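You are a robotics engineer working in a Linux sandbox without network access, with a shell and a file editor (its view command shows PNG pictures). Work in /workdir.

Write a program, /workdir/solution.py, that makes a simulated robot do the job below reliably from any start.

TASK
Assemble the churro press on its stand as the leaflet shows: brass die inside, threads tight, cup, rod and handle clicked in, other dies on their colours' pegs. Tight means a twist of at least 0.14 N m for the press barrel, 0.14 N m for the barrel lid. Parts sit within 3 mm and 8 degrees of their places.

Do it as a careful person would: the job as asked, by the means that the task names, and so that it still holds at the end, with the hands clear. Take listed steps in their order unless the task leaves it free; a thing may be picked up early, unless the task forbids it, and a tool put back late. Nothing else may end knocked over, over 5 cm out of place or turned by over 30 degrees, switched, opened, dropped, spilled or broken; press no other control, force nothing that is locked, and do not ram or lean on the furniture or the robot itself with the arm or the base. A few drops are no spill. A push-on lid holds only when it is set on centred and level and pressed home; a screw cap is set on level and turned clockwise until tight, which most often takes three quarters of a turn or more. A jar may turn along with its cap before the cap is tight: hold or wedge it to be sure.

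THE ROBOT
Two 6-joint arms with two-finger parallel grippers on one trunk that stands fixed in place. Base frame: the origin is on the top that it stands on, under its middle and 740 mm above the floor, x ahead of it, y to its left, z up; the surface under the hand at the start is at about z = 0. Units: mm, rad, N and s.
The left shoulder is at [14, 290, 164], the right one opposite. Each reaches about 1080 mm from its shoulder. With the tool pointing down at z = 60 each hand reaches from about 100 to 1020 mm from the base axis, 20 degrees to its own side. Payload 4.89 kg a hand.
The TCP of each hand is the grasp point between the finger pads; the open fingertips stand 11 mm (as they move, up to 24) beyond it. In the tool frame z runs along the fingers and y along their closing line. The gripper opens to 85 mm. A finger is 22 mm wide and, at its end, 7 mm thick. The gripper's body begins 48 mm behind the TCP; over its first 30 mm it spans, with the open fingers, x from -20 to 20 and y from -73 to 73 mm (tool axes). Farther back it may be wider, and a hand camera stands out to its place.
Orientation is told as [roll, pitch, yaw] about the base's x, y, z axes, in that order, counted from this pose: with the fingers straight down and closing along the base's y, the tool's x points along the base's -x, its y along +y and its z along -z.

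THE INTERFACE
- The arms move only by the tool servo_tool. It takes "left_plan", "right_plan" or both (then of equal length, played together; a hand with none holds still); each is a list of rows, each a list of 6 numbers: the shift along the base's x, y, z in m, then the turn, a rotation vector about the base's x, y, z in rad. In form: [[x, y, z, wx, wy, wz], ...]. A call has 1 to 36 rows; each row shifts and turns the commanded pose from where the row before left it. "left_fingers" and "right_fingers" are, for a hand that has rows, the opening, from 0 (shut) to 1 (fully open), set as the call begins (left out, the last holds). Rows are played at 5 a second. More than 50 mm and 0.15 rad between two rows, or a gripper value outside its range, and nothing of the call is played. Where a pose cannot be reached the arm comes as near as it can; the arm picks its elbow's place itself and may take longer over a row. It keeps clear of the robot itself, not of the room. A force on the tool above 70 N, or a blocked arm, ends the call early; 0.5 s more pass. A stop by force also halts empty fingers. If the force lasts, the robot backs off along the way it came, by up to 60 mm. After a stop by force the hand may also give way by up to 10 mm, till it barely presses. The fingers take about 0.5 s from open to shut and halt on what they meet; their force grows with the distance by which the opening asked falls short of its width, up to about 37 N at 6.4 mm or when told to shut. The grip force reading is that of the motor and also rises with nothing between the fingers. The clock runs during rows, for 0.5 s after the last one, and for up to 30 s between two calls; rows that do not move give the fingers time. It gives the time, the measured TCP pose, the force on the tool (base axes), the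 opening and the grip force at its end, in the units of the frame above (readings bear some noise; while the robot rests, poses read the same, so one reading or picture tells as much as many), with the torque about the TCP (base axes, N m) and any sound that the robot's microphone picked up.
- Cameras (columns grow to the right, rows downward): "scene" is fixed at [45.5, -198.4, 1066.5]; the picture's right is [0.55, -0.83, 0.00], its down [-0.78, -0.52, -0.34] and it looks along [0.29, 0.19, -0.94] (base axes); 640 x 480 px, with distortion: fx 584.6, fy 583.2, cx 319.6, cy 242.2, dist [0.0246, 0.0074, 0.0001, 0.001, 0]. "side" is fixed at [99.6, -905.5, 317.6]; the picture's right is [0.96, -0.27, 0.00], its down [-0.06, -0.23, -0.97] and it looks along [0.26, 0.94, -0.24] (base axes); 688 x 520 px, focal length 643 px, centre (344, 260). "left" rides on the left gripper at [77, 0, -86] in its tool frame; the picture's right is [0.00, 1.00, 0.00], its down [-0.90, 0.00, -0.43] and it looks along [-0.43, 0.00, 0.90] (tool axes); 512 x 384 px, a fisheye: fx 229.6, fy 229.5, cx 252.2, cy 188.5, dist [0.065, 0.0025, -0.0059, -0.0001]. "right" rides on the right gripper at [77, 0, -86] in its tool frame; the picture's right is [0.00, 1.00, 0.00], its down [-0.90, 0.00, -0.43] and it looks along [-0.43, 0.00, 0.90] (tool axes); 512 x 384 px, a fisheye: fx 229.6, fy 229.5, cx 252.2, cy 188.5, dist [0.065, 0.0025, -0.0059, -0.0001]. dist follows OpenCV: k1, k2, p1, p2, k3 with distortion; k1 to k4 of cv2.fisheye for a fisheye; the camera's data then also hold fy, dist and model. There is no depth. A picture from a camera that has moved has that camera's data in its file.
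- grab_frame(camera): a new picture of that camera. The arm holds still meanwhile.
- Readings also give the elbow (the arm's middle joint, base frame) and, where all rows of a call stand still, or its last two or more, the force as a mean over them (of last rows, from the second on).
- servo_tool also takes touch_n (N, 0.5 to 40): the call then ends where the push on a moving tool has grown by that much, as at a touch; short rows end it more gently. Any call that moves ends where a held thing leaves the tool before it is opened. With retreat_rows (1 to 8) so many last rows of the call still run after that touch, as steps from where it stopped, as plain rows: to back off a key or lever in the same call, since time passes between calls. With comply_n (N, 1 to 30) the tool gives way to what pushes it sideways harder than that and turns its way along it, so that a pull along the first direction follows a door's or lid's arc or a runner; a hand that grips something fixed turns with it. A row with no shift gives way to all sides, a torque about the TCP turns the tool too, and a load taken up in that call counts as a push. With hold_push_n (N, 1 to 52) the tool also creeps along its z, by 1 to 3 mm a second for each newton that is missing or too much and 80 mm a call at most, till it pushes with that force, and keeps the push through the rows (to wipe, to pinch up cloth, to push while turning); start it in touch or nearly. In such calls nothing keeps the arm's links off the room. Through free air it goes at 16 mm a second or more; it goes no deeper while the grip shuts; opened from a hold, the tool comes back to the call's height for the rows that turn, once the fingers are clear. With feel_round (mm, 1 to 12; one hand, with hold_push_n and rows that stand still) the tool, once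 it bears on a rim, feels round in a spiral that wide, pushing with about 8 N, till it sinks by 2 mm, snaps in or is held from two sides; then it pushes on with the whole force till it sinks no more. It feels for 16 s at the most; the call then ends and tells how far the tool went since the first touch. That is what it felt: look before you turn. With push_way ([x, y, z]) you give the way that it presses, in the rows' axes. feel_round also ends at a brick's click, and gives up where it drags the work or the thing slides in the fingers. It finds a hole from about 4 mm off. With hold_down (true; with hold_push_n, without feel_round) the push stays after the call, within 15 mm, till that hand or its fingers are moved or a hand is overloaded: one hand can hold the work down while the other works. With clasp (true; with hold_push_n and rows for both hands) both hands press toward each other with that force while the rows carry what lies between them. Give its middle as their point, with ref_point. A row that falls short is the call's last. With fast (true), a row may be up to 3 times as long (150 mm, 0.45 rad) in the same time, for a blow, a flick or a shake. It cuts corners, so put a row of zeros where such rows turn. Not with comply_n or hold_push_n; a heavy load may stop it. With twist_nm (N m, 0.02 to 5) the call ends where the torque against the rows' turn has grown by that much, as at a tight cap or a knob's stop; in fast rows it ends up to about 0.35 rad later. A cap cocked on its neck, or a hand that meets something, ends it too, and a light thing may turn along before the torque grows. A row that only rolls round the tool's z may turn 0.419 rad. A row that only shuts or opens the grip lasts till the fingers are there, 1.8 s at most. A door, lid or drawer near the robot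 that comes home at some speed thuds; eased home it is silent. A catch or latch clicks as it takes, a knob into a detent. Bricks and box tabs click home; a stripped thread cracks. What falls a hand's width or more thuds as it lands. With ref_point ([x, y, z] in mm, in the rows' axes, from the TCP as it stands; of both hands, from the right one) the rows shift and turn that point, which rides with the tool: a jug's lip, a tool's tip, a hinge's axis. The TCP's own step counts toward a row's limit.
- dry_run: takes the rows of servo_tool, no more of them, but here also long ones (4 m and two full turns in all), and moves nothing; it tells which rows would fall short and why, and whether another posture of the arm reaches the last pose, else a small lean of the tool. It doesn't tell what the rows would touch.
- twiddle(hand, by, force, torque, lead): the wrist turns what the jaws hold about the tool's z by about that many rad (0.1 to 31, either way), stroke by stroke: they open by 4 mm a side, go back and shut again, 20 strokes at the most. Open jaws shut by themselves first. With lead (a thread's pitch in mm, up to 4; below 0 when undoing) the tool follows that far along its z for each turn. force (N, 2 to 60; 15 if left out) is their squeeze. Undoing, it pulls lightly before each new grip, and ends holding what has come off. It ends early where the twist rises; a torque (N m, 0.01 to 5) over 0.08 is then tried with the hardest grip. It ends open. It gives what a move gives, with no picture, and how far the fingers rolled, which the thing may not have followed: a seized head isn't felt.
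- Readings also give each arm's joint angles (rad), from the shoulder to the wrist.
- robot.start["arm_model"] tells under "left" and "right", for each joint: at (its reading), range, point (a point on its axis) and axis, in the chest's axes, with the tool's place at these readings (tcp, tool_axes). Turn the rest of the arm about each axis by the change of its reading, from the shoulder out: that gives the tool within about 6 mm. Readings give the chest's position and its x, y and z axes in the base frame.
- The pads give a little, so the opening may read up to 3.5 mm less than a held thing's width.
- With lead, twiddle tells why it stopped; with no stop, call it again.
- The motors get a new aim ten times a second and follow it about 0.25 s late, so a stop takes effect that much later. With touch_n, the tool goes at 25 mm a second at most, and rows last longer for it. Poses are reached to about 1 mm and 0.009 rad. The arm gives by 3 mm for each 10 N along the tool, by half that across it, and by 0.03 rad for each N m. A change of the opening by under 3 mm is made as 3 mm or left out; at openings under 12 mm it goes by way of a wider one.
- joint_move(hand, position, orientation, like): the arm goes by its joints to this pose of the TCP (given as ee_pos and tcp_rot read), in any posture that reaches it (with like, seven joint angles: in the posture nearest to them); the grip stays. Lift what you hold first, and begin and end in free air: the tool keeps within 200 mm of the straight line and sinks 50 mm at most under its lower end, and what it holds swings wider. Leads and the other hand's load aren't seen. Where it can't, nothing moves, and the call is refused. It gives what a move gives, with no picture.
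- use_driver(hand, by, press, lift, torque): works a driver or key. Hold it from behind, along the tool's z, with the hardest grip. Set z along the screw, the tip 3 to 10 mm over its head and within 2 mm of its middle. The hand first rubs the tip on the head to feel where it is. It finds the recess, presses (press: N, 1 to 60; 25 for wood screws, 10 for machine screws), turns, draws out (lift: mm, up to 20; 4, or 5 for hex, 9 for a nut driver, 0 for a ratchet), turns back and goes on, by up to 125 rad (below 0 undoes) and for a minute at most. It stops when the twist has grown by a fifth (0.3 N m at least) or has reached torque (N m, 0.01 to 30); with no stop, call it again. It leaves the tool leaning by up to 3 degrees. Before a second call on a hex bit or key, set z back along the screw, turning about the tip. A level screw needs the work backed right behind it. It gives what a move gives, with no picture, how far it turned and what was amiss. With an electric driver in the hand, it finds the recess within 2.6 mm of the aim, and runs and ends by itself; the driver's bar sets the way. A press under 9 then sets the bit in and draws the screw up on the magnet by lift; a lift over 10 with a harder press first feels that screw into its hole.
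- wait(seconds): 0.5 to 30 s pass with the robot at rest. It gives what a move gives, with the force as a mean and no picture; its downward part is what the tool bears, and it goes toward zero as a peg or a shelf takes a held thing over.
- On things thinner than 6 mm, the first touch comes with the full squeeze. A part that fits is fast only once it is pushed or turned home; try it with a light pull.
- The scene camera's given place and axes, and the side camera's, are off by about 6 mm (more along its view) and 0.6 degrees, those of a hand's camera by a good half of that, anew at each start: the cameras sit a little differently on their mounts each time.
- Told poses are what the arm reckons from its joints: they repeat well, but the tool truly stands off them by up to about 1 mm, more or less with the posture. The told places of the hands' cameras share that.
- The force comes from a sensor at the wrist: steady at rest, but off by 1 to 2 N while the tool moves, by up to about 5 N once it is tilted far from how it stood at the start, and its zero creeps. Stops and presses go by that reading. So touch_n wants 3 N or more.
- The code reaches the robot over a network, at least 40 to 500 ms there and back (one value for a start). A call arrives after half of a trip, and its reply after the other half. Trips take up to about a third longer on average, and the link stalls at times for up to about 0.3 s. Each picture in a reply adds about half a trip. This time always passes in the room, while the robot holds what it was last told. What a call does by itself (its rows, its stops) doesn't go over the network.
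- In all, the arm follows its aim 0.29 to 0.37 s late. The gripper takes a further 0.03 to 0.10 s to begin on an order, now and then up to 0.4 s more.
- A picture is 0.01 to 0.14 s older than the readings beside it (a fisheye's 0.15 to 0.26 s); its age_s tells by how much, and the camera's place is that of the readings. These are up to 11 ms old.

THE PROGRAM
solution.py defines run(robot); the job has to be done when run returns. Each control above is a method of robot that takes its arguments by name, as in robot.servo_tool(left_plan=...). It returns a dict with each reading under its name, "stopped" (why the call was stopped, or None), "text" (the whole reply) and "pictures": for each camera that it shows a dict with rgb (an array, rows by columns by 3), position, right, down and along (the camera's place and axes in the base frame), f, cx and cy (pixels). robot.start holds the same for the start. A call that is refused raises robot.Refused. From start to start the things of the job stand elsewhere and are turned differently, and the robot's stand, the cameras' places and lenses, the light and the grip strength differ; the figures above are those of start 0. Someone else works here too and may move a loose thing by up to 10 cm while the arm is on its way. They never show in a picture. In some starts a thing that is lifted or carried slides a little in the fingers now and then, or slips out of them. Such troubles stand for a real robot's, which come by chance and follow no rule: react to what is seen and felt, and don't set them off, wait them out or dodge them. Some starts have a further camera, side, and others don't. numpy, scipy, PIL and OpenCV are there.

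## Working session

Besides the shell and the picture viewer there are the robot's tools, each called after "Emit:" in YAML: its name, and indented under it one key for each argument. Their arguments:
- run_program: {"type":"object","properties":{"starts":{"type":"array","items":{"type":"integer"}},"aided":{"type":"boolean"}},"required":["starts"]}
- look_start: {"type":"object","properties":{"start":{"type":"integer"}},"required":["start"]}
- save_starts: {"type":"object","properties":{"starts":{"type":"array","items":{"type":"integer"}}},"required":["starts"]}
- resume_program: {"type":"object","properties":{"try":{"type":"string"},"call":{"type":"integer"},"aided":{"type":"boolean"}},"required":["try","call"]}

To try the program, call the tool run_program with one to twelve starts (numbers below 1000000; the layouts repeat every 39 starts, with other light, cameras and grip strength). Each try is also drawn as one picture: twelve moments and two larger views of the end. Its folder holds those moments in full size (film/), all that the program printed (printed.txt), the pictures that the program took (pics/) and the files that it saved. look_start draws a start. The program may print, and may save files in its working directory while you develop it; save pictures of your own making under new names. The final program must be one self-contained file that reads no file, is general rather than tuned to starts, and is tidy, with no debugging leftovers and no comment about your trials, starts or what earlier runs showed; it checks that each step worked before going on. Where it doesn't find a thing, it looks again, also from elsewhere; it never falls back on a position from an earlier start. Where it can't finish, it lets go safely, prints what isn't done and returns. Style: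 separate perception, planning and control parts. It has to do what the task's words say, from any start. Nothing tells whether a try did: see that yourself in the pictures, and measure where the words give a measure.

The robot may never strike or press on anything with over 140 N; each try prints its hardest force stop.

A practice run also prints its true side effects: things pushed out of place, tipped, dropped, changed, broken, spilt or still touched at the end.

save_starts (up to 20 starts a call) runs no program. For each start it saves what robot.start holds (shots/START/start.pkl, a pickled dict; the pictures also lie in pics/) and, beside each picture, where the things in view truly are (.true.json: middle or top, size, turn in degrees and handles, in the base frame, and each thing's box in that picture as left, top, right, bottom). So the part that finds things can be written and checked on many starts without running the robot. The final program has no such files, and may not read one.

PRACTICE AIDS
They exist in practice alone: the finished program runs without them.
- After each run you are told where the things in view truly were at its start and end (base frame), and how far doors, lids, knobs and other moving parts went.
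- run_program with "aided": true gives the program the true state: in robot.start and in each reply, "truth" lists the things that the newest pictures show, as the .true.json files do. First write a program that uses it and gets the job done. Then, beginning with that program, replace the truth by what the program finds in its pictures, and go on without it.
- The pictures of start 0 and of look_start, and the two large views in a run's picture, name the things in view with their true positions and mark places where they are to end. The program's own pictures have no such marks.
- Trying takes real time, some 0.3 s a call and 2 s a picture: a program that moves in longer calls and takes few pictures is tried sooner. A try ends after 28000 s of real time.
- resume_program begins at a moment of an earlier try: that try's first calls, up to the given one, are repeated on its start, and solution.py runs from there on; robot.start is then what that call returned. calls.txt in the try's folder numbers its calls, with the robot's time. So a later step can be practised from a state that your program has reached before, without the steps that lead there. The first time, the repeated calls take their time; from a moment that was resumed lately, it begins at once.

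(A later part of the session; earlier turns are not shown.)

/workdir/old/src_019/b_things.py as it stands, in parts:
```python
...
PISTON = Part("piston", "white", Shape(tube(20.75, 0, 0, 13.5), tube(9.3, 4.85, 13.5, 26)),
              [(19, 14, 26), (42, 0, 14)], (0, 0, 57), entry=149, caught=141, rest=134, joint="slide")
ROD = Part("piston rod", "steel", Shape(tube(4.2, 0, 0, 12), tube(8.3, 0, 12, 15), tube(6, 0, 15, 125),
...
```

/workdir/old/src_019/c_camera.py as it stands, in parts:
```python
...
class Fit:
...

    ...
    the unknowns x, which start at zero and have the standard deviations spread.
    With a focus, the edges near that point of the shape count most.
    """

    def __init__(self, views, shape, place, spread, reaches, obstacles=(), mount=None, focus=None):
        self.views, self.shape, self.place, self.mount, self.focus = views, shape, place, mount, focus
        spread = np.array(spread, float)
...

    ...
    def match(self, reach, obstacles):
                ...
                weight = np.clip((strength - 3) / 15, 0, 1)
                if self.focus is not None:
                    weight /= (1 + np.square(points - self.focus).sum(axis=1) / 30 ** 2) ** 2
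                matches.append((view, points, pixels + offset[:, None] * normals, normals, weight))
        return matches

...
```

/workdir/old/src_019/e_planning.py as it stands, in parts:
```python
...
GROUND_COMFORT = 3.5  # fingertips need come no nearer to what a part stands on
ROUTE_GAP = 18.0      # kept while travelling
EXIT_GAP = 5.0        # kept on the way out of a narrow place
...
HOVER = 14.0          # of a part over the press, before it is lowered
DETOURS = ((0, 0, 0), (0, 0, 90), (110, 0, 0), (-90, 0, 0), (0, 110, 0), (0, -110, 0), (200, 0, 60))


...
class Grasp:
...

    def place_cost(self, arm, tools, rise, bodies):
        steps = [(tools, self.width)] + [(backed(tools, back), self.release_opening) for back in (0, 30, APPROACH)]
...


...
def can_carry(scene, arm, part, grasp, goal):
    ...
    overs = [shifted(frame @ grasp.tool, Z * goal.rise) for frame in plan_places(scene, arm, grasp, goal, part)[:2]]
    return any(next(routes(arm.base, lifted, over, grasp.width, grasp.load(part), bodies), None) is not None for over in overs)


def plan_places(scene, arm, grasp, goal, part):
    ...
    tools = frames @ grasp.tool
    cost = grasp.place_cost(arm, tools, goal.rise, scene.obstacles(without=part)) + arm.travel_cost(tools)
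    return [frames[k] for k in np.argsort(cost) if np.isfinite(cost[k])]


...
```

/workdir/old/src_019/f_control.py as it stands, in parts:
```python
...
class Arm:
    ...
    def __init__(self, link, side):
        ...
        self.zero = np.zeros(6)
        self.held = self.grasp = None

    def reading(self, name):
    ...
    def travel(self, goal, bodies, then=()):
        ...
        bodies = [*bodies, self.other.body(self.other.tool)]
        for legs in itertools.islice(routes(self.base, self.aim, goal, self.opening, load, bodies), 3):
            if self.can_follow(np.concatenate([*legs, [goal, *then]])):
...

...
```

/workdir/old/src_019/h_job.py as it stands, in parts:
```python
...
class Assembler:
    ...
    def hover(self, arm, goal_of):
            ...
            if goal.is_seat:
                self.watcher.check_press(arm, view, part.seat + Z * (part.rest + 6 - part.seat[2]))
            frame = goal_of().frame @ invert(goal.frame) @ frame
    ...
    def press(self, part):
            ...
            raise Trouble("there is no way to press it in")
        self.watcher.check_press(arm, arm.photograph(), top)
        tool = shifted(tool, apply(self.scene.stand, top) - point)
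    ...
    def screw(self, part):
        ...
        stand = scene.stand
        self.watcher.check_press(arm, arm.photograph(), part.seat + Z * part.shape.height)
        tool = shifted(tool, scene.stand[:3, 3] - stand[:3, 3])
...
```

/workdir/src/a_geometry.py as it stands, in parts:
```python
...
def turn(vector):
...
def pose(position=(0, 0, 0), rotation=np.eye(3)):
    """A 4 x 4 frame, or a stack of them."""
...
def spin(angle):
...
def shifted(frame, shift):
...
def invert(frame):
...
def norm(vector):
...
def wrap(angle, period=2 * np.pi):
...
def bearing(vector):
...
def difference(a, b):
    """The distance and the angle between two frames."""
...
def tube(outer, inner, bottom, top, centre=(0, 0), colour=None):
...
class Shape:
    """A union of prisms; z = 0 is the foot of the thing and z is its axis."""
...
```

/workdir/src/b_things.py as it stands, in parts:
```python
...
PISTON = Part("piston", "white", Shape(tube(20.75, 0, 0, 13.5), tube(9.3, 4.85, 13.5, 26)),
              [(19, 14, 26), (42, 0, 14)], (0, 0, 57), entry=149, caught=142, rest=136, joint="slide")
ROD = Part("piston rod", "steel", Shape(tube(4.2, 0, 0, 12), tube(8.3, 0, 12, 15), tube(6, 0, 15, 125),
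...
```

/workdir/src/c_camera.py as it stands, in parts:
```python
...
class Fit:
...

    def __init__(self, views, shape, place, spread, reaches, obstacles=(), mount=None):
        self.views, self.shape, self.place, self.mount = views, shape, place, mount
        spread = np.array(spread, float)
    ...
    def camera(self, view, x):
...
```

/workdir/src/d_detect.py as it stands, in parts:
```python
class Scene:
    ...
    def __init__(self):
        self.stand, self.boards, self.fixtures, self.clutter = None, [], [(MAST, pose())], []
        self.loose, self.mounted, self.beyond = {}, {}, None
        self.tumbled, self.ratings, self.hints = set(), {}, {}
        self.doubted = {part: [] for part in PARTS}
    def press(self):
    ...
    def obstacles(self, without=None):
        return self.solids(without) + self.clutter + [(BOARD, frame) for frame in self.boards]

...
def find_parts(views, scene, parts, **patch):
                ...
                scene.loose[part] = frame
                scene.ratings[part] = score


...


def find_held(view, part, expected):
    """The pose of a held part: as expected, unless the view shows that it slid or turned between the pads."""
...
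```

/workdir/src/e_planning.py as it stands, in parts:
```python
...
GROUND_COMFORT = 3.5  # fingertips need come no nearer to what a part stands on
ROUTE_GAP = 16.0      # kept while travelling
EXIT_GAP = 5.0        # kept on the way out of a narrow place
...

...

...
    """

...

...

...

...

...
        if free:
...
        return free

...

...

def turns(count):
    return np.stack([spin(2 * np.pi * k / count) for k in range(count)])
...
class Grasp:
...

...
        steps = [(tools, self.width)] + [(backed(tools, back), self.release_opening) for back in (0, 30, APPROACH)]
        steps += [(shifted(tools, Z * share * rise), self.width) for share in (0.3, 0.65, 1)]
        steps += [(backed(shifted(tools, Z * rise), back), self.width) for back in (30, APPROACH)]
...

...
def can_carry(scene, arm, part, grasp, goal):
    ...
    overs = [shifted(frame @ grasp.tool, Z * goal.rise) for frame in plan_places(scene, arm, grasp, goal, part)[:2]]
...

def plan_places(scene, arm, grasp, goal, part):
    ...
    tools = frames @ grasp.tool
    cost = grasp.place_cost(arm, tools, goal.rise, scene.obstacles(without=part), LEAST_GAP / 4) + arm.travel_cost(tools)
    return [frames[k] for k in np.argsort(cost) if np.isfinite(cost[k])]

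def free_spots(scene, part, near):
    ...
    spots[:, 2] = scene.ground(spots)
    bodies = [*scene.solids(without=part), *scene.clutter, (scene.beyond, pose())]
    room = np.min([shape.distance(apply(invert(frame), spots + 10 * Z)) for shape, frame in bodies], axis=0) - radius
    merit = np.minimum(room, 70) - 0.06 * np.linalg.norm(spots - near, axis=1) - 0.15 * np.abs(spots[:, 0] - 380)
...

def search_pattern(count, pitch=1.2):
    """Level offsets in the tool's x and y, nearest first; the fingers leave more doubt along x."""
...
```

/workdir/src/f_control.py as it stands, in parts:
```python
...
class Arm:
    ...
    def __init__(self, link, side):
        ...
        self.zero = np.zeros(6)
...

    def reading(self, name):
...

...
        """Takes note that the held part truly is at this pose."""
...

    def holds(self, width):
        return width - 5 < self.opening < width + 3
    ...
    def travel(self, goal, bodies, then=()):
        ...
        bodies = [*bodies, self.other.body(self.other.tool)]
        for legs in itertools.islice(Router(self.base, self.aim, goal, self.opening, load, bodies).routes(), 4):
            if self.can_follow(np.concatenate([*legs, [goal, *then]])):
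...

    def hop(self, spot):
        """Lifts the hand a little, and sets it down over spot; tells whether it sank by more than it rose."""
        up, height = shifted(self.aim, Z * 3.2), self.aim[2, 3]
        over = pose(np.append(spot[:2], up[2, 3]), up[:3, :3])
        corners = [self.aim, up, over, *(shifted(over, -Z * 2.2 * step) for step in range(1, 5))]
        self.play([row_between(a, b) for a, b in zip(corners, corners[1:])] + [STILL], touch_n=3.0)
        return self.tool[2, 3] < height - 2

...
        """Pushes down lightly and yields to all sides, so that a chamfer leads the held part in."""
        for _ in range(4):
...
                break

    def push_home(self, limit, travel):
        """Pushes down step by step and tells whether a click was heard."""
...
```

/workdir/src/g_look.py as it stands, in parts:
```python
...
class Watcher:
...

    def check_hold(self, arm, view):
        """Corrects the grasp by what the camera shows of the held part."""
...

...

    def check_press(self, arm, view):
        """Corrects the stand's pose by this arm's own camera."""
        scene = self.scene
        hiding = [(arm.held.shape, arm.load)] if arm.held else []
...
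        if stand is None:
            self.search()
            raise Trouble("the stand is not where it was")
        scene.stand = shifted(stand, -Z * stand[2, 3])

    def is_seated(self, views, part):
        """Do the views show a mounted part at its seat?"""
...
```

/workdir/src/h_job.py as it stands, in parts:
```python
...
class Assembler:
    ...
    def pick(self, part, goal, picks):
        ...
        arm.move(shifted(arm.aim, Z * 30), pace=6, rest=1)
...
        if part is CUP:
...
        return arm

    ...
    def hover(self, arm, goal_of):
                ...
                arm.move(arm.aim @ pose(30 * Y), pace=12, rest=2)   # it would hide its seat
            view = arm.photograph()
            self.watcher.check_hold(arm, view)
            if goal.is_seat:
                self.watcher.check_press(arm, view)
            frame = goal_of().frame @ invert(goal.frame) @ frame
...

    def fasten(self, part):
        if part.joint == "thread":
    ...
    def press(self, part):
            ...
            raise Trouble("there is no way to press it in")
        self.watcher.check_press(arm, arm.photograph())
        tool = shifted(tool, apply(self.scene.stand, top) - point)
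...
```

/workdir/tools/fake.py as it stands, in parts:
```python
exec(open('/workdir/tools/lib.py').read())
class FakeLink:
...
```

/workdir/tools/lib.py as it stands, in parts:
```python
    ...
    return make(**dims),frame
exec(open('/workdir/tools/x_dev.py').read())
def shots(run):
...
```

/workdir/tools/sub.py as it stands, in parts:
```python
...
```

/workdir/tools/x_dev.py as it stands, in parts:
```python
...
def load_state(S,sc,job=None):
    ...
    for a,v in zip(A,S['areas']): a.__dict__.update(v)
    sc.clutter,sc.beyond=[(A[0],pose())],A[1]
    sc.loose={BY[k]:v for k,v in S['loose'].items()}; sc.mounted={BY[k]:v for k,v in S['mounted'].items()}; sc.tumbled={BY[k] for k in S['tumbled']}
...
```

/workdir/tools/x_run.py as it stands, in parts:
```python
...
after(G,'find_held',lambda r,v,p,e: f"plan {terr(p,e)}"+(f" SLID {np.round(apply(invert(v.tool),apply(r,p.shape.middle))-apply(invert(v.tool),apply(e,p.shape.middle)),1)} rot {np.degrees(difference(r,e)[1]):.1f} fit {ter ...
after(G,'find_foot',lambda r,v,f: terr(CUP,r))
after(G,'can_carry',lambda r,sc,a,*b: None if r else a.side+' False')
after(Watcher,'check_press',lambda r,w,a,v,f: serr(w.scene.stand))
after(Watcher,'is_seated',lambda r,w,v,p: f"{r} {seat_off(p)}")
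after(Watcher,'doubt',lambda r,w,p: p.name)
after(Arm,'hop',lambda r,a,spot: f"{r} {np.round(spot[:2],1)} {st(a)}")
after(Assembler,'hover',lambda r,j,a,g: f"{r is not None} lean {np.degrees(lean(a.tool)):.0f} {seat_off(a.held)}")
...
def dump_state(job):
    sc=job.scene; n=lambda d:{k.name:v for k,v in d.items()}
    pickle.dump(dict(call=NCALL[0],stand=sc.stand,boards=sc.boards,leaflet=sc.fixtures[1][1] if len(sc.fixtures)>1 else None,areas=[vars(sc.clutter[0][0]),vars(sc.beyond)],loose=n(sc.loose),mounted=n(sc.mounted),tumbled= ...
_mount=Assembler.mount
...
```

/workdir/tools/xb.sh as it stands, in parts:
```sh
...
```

```bash
cd /workdir; cp -r src old/src_019; cat > /tmp/e1.py <<'E'
import sys; sys.path.insert(0,'/workdir/tools')
from sub import sub
s=open('/workdir/src/e_planning.py').read()
a=s.index('def routes('); b=s.index('def turns(')
new='''class Router:
    """Finds free ways between two tool poses.

    A long way leaves each end by an exit, and crosses in the open between the two.
    Near an end the gaps may be about as narrow as they are there.
    """

    def __init__(self, base, start, goal, opening, load, bodies):
        self.base, self.opening, self.load, self.bodies = base, opening, load, bodies
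        self.ends, self.care, self.random = np.stack([start, goal]), 1.0, np.random.default_rng(0)
        end_gaps, end_ease, _ = self.survey(self.ends)
        self.narrow = np.minimum(end_gaps - 1, np.maximum(end_gaps / 2, EXIT_GAP))
        self.least_ease = min(end_ease.min(), 0) - 0.3

    def survey(self, tools):
        """The gaps, the ease and the height over the table at each pose."""
        posture = Posture(self.base, tools)
        centres, radii = posture.spheres(self.opening, self.load)
        return gaps(centres, radii, self.bodies), posture.ease, (centres[..., 2] - radii).min(axis=-1)

    def legs(self, corners):
        return [line(self.base, a, b) for a, b in zip(corners, corners[1:]) if not np.allclose(a, b)]

    def is_free(self, *corners):
        tools = np.concatenate([corners, *self.legs(corners)])
        gap, ease, _ = self.survey(tools)
        away = np.linalg.norm((tools[:, None] - self.ends) * (100, 100, 100, 1), axis=(2, 3))
        wanted = (self.narrow + 0.08 * self.care ** 2 * away[..., None]).min(axis=1)
        return np.all(gap >= np.minimum(wanted, self.care * ROUTE_GAP)) and ease.min() > self.least_ease

    def extend(self, ways, way, corner):
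        """Adds to the ways (length, height, corners) one that goes on from way to corner, if that is free."""
        length, _, corners = way
        free = self.is_free(corners[-1], corner)
        if free:
            shift, angle = difference(corners[-1], corner)
            ways.append((length + shift + 100 * angle, self.survey(corner[None])[2][0], [*corners, corner]))
        return free

    def exits(self, end):
        """The ways up from an end, straight or first back along the fingers."""
        ways = [(0.0, self.survey(end[None])[2][0], [end])]
        for back in (60, 130) if lean(end) > 0.1 else ():
            self.extend(ways, ways[0], backed(end, back))
        for way in list(ways):
            for rise in np.arange(45, 430 - way[2][-1][2, 3], 45):
                if not self.extend(ways, way, shifted(way[2][-1], Z * rise)):
                    break
        return ways

    def branch(self, ways):
        way = ways[self.random.integers(len(ways))]
        last, step = way[2][-1], self.random.normal(0, 70, 3)
        step[2] = abs(step[2]) if last[2, 3] < 380 else -abs(step[2]) / 2
        size = self.random.uniform(0.3, 1)
        self.extend(ways, way, pose(last[:3, 3] + size * step, turn(self.random.normal(0, 0.25 * size, 3)) @ last[:3, :3]))

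    def routes(self):
        """Lists of straight legs from start to goal: plain ones first, then winding and narrower ones."""
        start, goal = self.ends
        if norm(goal[:2, 3] - start[:2, 3]) < 100 and self.is_free(start, goal):
            yield self.legs(self.ends)
        trees = [self.exits(start), self.exits(goal)]
        for self.care in (1.0, 1.0, 1.0, 0.8, 0.6, 0.5, 0.4):
            gates = [[(length + 1.5 * max(2 * FLOOR - height, 0), corners) for length, height, corners in tree if height > FLOOR]
                     for tree in trees]
            pairs = [(a + b + norm(out[-1] - back[-1]), out, back) for (a, out), (b, back) in itertools.product(*gates)]
            pairs.sort(key=lambda pair: pair[0])
            for _, out, back in pairs[:30] + pairs[30::max(len(pairs) // 50, 1)]:
                if self.is_free(out[-1], back[-1]):
                    yield self.legs([*out, *back[::-1]])
            for tree in trees * 40:
                self.branch(tree)


'''
open('/workdir/src/e_planning.py','w').write(s[:a]+new+s[b:])
sub('e_','DETOURS = ((0, 0, 0), (0, 0, 90), (110, 0, 0), (-90, 0, 0), (0, 110, 0), (0, -110, 0), (200, 0, 60))\n','')
sub('e_','ROUTE_GAP = 18.0 ','ROUTE_GAP = 16.0 ')
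sub('e_',"return any(next(routes(arm.base, lifted, over, grasp.width, grasp.load(part), bodies), None) is not None for over in overs)",
 "routers = (Router(arm.base, lifted, over, grasp.width, grasp.load(part), bodies) for over in overs)\n    return any(next(router.routes(), None) is not None for router in routers)")
sub('f_',"routes(self.base, self.aim, goal, self.opening, load, bodies), 3)","Router(self.base, self.aim, goal, self.opening, load, bodies).routes(), 4)")
# less strict once the part is in the hand
sub('e_',"def place_cost(self, arm, tools, rise, bodies):","def place_cost(self, arm, tools, rise, bodies, least=LEAST_GAP):")
sub('e_',"""for back in (30, APPROACH)]
        return standing_cost(arm, steps, bodies, comfort=10)""","""for back in (30, APPROACH)]
        return standing_cost(arm, steps, bodies, 10, least)""")
sub('e_',"scene.obstacles(without=part)) + arm.travel_cost(tools)\n    return [frames","scene.obstacles(without=part), LEAST_GAP / 4) + arm.travel_cost(tools)\n    return [frames")
sub('b_','entry=149, caught=141, rest=134','entry=149, caught=142, rest=136')
# no local fit
sub('c_',"    With a focus, the edges near that point of the shape count most.\n","")
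sub('c_',"mount=None, focus=None):","mount=None):")
sub('c_',"self.mount, self.focus = views, shape, place, mount, focus","self.mount = views, shape, place, mount")
sub('c_',"""                if self.focus is not None:
                    weight /= (1 + np.square(points - self.focus).sum(axis=1) / 30 ** 2) ** 2
""","")
s=open('/workdir/src/g_look.py').read()
a=s.index('    def check_hold('); b=s.index('    def is_seated(')
new='''    def check_hold(self, arm, view):
        """Corrects the grasp by what the camera shows of the held part."""
        arm.regard(find_held(view, arm.held, arm.load))
        if arm.held is CUP:
            self.check_foot(arm, view)

    def check_foot(self, arm, view):
        """Corrects the turn of the held cup, by this view and the earlier ones since it was gripped."""
        arm.load_views.append(view)
        arm.regard(arm.load @ spin(find_foot(arm.load_views, invert(arm.grasp.tool))))

    def check_press(self, arm, view):
        """Corrects the stand's pose by this arm's own camera."""
        scene = self.scene
        hiding = [(arm.held.shape, arm.load)] if arm.held else []
        fit = Fit([view], scene.press(), lambda x: shifted(scene.stand @ spin(x[3]), x[:3]), (3, 3, 3, 0.02),
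                  (6, 4, 2.5, 1.5, 1.5), hiding)
        stand = fit.pose if fit.support > 0.35 else find_stand([view], scene, centre=scene.stand[:3, 3], half=(240, 240))
        if stand is None:
            self.search()
            raise Trouble("the stand is not where it was")
        scene.stand = shifted(stand, -Z * stand[2, 3])

'''
open('/workdir/src/g_look.py','w').write(s[:a]+new+s[b:])
s=open('/workdir/src/d_detect.py').read()
a=s.index('def find_foot('); b=s.index('def find_held(')
new='''def find_foot(views, held):
    """By how much the cup's square foot is turned from the pose held in the tool frame; its corners peep out."""
    foot, flange = Shape(CUP.shape.prisms[0]), Shape(tube(28, 0, 12.5, 22))
    angles = np.radians(np.arange(-45, 45, 1.5))
    evidence = [sum((edge_evidence([view], foot, view.tool @ held @ spin(angle), [(flange, view.tool @ held)], spacing=1.0) - 0.15).sum()
                    for view in views) for angle in angles]
    return angles[np.argmax(ndimage.gaussian_filter1d(evidence, 1, mode="wrap"))]


'''
open('/workdir/src/d_detect.py','w').write(s[:a]+new+s[b:])
sub('f_',"""        self.held = self.grasp = None
""","""        self.held, self.grasp, self.load_views = None, None, []
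""")
sub('f_',"""    def holds(self, width):""","""    def regard(self, load):
        \"\"\"Takes note that the held part truly is at this pose.\"\"\"
        self.grasp = Grasp(invert(load) @ self.tool, self.grasp.width)

    def holds(self, width):""")
sub('f_',"""    def push_home(self""","""    def nestle(self):
        \"\"\"Pushes down lightly and yields to all sides, so that a chamfer leads the held part in.\"\"\"
        for _ in range(4):
            height = self.tool[2, 3]
            self.play([STILL] * 10, hold_push_n=6, push_way=[0, 0, -1], comply_n=1)
            if self.tool[2, 3] > height - 0.8:
                break

    def push_home(self""")
sub('h_',"""        view = arm.photograph()
        if part is CUP:
            arm.grasp = Grasp(invert(find_foot(view, arm.load)) @ arm.tool, grasp.width)
""","""        arm.load_views, view = [], arm.photograph()
        if part is CUP:
            self.watcher.check_foot(arm, view)
""")
sub('h_',"self.watcher.check_press(arm, view, part.seat + Z * (part.rest + 6 - part.seat[2]))","self.watcher.check_press(arm, view)")
sub('h_',"self.watcher.check_press(arm, arm.photograph(), top)","self.watcher.check_press(arm, arm.photograph())")
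sub('h_',"self.watcher.check_press(arm, arm.photograph(), part.seat + Z * part.shape.height)","self.watcher.check_press(arm, arm.photograph())")
E
python3 /tmp/e1.py; sed -n '/def lower/,/def fasten/p' src/h_job.py | head -5; cat > tools/t20.py <<'E'
exec(open('/workdir/tools/fake.py').read())
def show(R,n=1):
    t=time.time()
    for legs in itertools.islice(R.routes(),n):
        print('care',R.care,f'{time.time()-t:.1f}s',[np.round(l[-1][:3,3]).tolist() for l in legs], 'min gap',R.survey(np.concatenate(legs))[0].min().round(1))
    print(f'end {time.time()-t:.1f}s')
j=fake('019_start4','black'); a=j.arms[1]; B=[*j.scene.obstacles(),a.other.body(a.other.aim)]
show(Router(a.base,a.aim,a.home,33,np.zeros((0,3)),B))
j=fake('019_start3','blue'); sc=j.scene; part=BY['blue die']
goal,picks=plan_fetch(sc,j.arms,part); print(len(picks),goal.frame[:3,3])
for arm,g in picks[:5]:
    B=[*sc.obstacles(without=part),arm.other.body(arm.other.home)]
    for f in plan_places(sc,arm,g,goal,part)[:2]:
        o=shifted(f@g.tool,Z*goal.rise)
        show(Router(arm.base,shifted(sc.loose[part]@g.tool,Z*30),o,g.width,g.load(part),B))
E
python3 tools/t20.py
```

```text
    def lower(self, arm, frame):
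        """Lowers the held part till it rests at frame, feeling for the way where it catches."""
        part, bottom = arm.held, frame[2, 3] - (0 if arm.held.joint == "slide" else 6)

        def sink():
care 1.0 0.0s [[450.0, -450.0, 320.0]] min gap 12.1
end 0.1s
11 [148.8   48.09  18.  ]
care 1.0 0.9s [[326.0, 440.0, 121.0], [326.0, 440.0, 256.0], [344.0, 430.0, 274.0], [130.0, 94.0, 128.0], [101.0, 104.0, 106.0], [145.0, 54.0, 79.0]] min gap 2.5
end 1.0s
care 1.0 0.5s [[339.0, 394.0, 121.0], [339.0, 394.0, 166.0], [91.0, 113.0, 150.0], [101.0, 104.0, 106.0], [145.0, 54.0, 79.0]] min gap 2.5
end 0.5s
care 1.0 0.6s [[323.0, 420.0, 155.0], [130.0, 94.0, 128.0], [101.0, 104.0, 106.0], [145.0, 54.0, 79.0]] min gap 2.5
end 0.6s
care 1.0 0.5s [[333.0, 390.0, 121.0], [333.0, 390.0, 166.0], [91.0, 113.0, 150.0], [101.0, 104.0, 106.0], [145.0, 54.0, 79.0]] min gap 2.5
end 0.5s
care 1.0 0.5s [[343.0, 400.0, 121.0], [343.0, 400.0, 166.0], [91.0, 113.0, 150.0], [101.0, 104.0, 106.0], [145.0, 54.0, 79.0]] min gap 2.5
end 0.6s
```

```bash
cd /workdir; cat > /tmp/e2.py <<'E'
import sys; sys.path.insert(0,'/workdir/tools')
from sub import sub
s=open('/workdir/src/f_control.py').read()
a=s.index('    def hop('); b=s.index('    def nestle(')
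new='''    def hop(self, spot):
        """Lifts the hand a little, and sets it down in the pose spot, at whatever height it touches."""
        up = shifted(self.aim, Z * 3.5)
        over = shifted(spot, Z * (up[2, 3] - spot[2, 3]))
        corners = [self.aim, up, over, *(shifted(over, -Z * 2.2 * step) for step in range(1, 5))]
        self.play([row_between(a, b) for a, b in zip(corners, corners[1:])] + [STILL], touch_n=3.0)

'''
open('/workdir/src/f_control.py','w').write(s[:a]+new+s[b:])
s=open('/workdir/src/h_job.py').read()
a=s.index('    def lower('); b=s.index('    def fasten(')
new='''    def lower(self, arm, frame):
        """Lowers the held part till it rests at frame, feeling for the way where it catches."""
        part, centre = arm.held, frame @ arm.grasp.tool
        bottom = frame[2, 3] - (0 if part.joint == "slide" else 6)
        across = turn(Z * bearing(centre[:3, 1]))[:, 1::-1]

        def sink():
            arm.touch(shifted(arm.aim, Z * (bottom - arm.load[2, 3])))

        def twist(angle):
            arm.twist_about(arm.load[:3, 3], angle, 0.02, 0.15)

        searches = [partial(arm.hop, shifted(centre, across @ offset)) for offset in search_pattern(30)]
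        if part is CUP:
            searches[4:4] = [partial(arm.hop, centre), *(partial(twist, angle) for angle in (-0.2, 0.4, 0.55, -1.5))]
        arm.tare()
        for search in [sink, *searches]:
            height = arm.load[2, 3]
            search()
            if search is not sink and arm.load[2, 3] < height - 4:
                sink()
            if arm.load[2, 3] > min(part.caught, part.rest + 2):
                arm.nestle()
            if not arm.holds(arm.grasp.width):
                raise Trouble("it slipped out of the fingers")
            if arm.load[2, 3] < part.caught:
                return True
        return False

'''
open('/workdir/src/h_job.py','w').write(s[:a]+new+s[b:])
sub('e_',"def search_pattern(count, pitch=1.2):","def search_pattern(count, pitch=2.0):")
# the rod's holder
sub('d_',"        self.loose, self.mounted, self.beyond = {}, {}, None\n","        self.loose, self.mounted, self.beyond, self.holders = {}, {}, None, []\n")
sub('d_',"return self.solids(without) + self.clutter +","return self.solids(without) + self.clutter + self.holders +")
sub('d_',"""                scene.ratings[part] = score
""","""                scene.ratings[part] = score
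                if part is ROD and frame[2, 2] > 0.9:
                    scene.holders = [(HOLDER, frame)]
""")
sub('e_',"*scene.clutter, (scene.beyond, pose())]\n    room","*scene.clutter, *scene.holders, (scene.beyond, pose())]\n    room")
E
python3 /tmp/e2.py
python3 - <<'E'
import re
s=open('/workdir/tools/x_run.py').read()
s=s.replace("after(G,'find_foot',lambda r,v,f: terr(CUP,r))","after(Watcher,'check_foot',lambda r,w,a,v: terr(CUP,a.load))")
s=s.replace("lambda r,w,a,v,f: serr(w.scene.stand)","lambda r,w,a,v: serr(w.scene.stand)")
s=s.replace("""after(Arm,'hop',lambda r,a,spot: f"{r} {np.round(spot[:2],1)} {st(a)}")""","""after(Arm,'hop',lambda r,a,spot: f"{np.round(spot[:2,3],1)} {st(a)}")
after(Arm,'nestle',lambda r,a: f"{np.round(a.tool[:2,3],1)} {st(a)}")""")
s=s.replace("dict(call=NCALL[0],stand","dict(call=NCALL[0],holders=[f for _,f in sc.holders],stand")
s+='''
_routes=Router.routes
def routes(self):
    t=time.process_time()
    for legs in _routes(self):
        if time.process_time()-t>0.5 or self.care<1: say('   route',sys._getframe(1).f_code.co_name,'care',self.care,f'{time.process_time()-t:.1f}s',[np.round(l[-1][:3,3]).astype(int).tolist() for l in legs])
        yield legs
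Router.routes=routes
'''
open('/workdir/tools/x_run.py','w').write(s)
s=open('/workdir/tools/x_dev.py').read()
s=s.replace("    sc.clutter,sc.beyond=","    sc.holders=[(HOLDER,f) for f in S.get('holders',[])]\n    sc.clutter,sc.beyond=")
open('/workdir/tools/x_dev.py','w').write(s)
E
tools/xb.sh; cat > tools/t23.py <<'E'
exec(open('/workdir/tools/fake.py').read())
for run in sys.argv[1:]:
    S=[p for p in shots(run) if p['held']=='nozzle cup']
    g=S[0]['grasp']; V=[view_of(p) for p in S]; load=S[0]['tool']@invert(g)
    ta=wrap(np.radians(S[0]['truth']['nozzle cup']['yaw'])-bearing(load[:3,0]),np.pi/2)
    print(run,np.degrees(ta).round(1),[np.degrees(find_foot(V[:k+1],invert(g))).round(1) for k in range(len(V))])
E
python3 tools/t23.py 019_start0 019_start1 019_start3 019_start4
```

```text
019_start0 -0.3 [np.float64(0.0), np.float64(0.0)]
019_start1 -4.6 [np.float64(-4.5), np.float64(-4.5)]
019_start3 -34.2 [np.float64(-1.5), np.float64(34.5)]
019_start4 -1.9 [np.float64(-3.0), np.float64(-3.0)]
```

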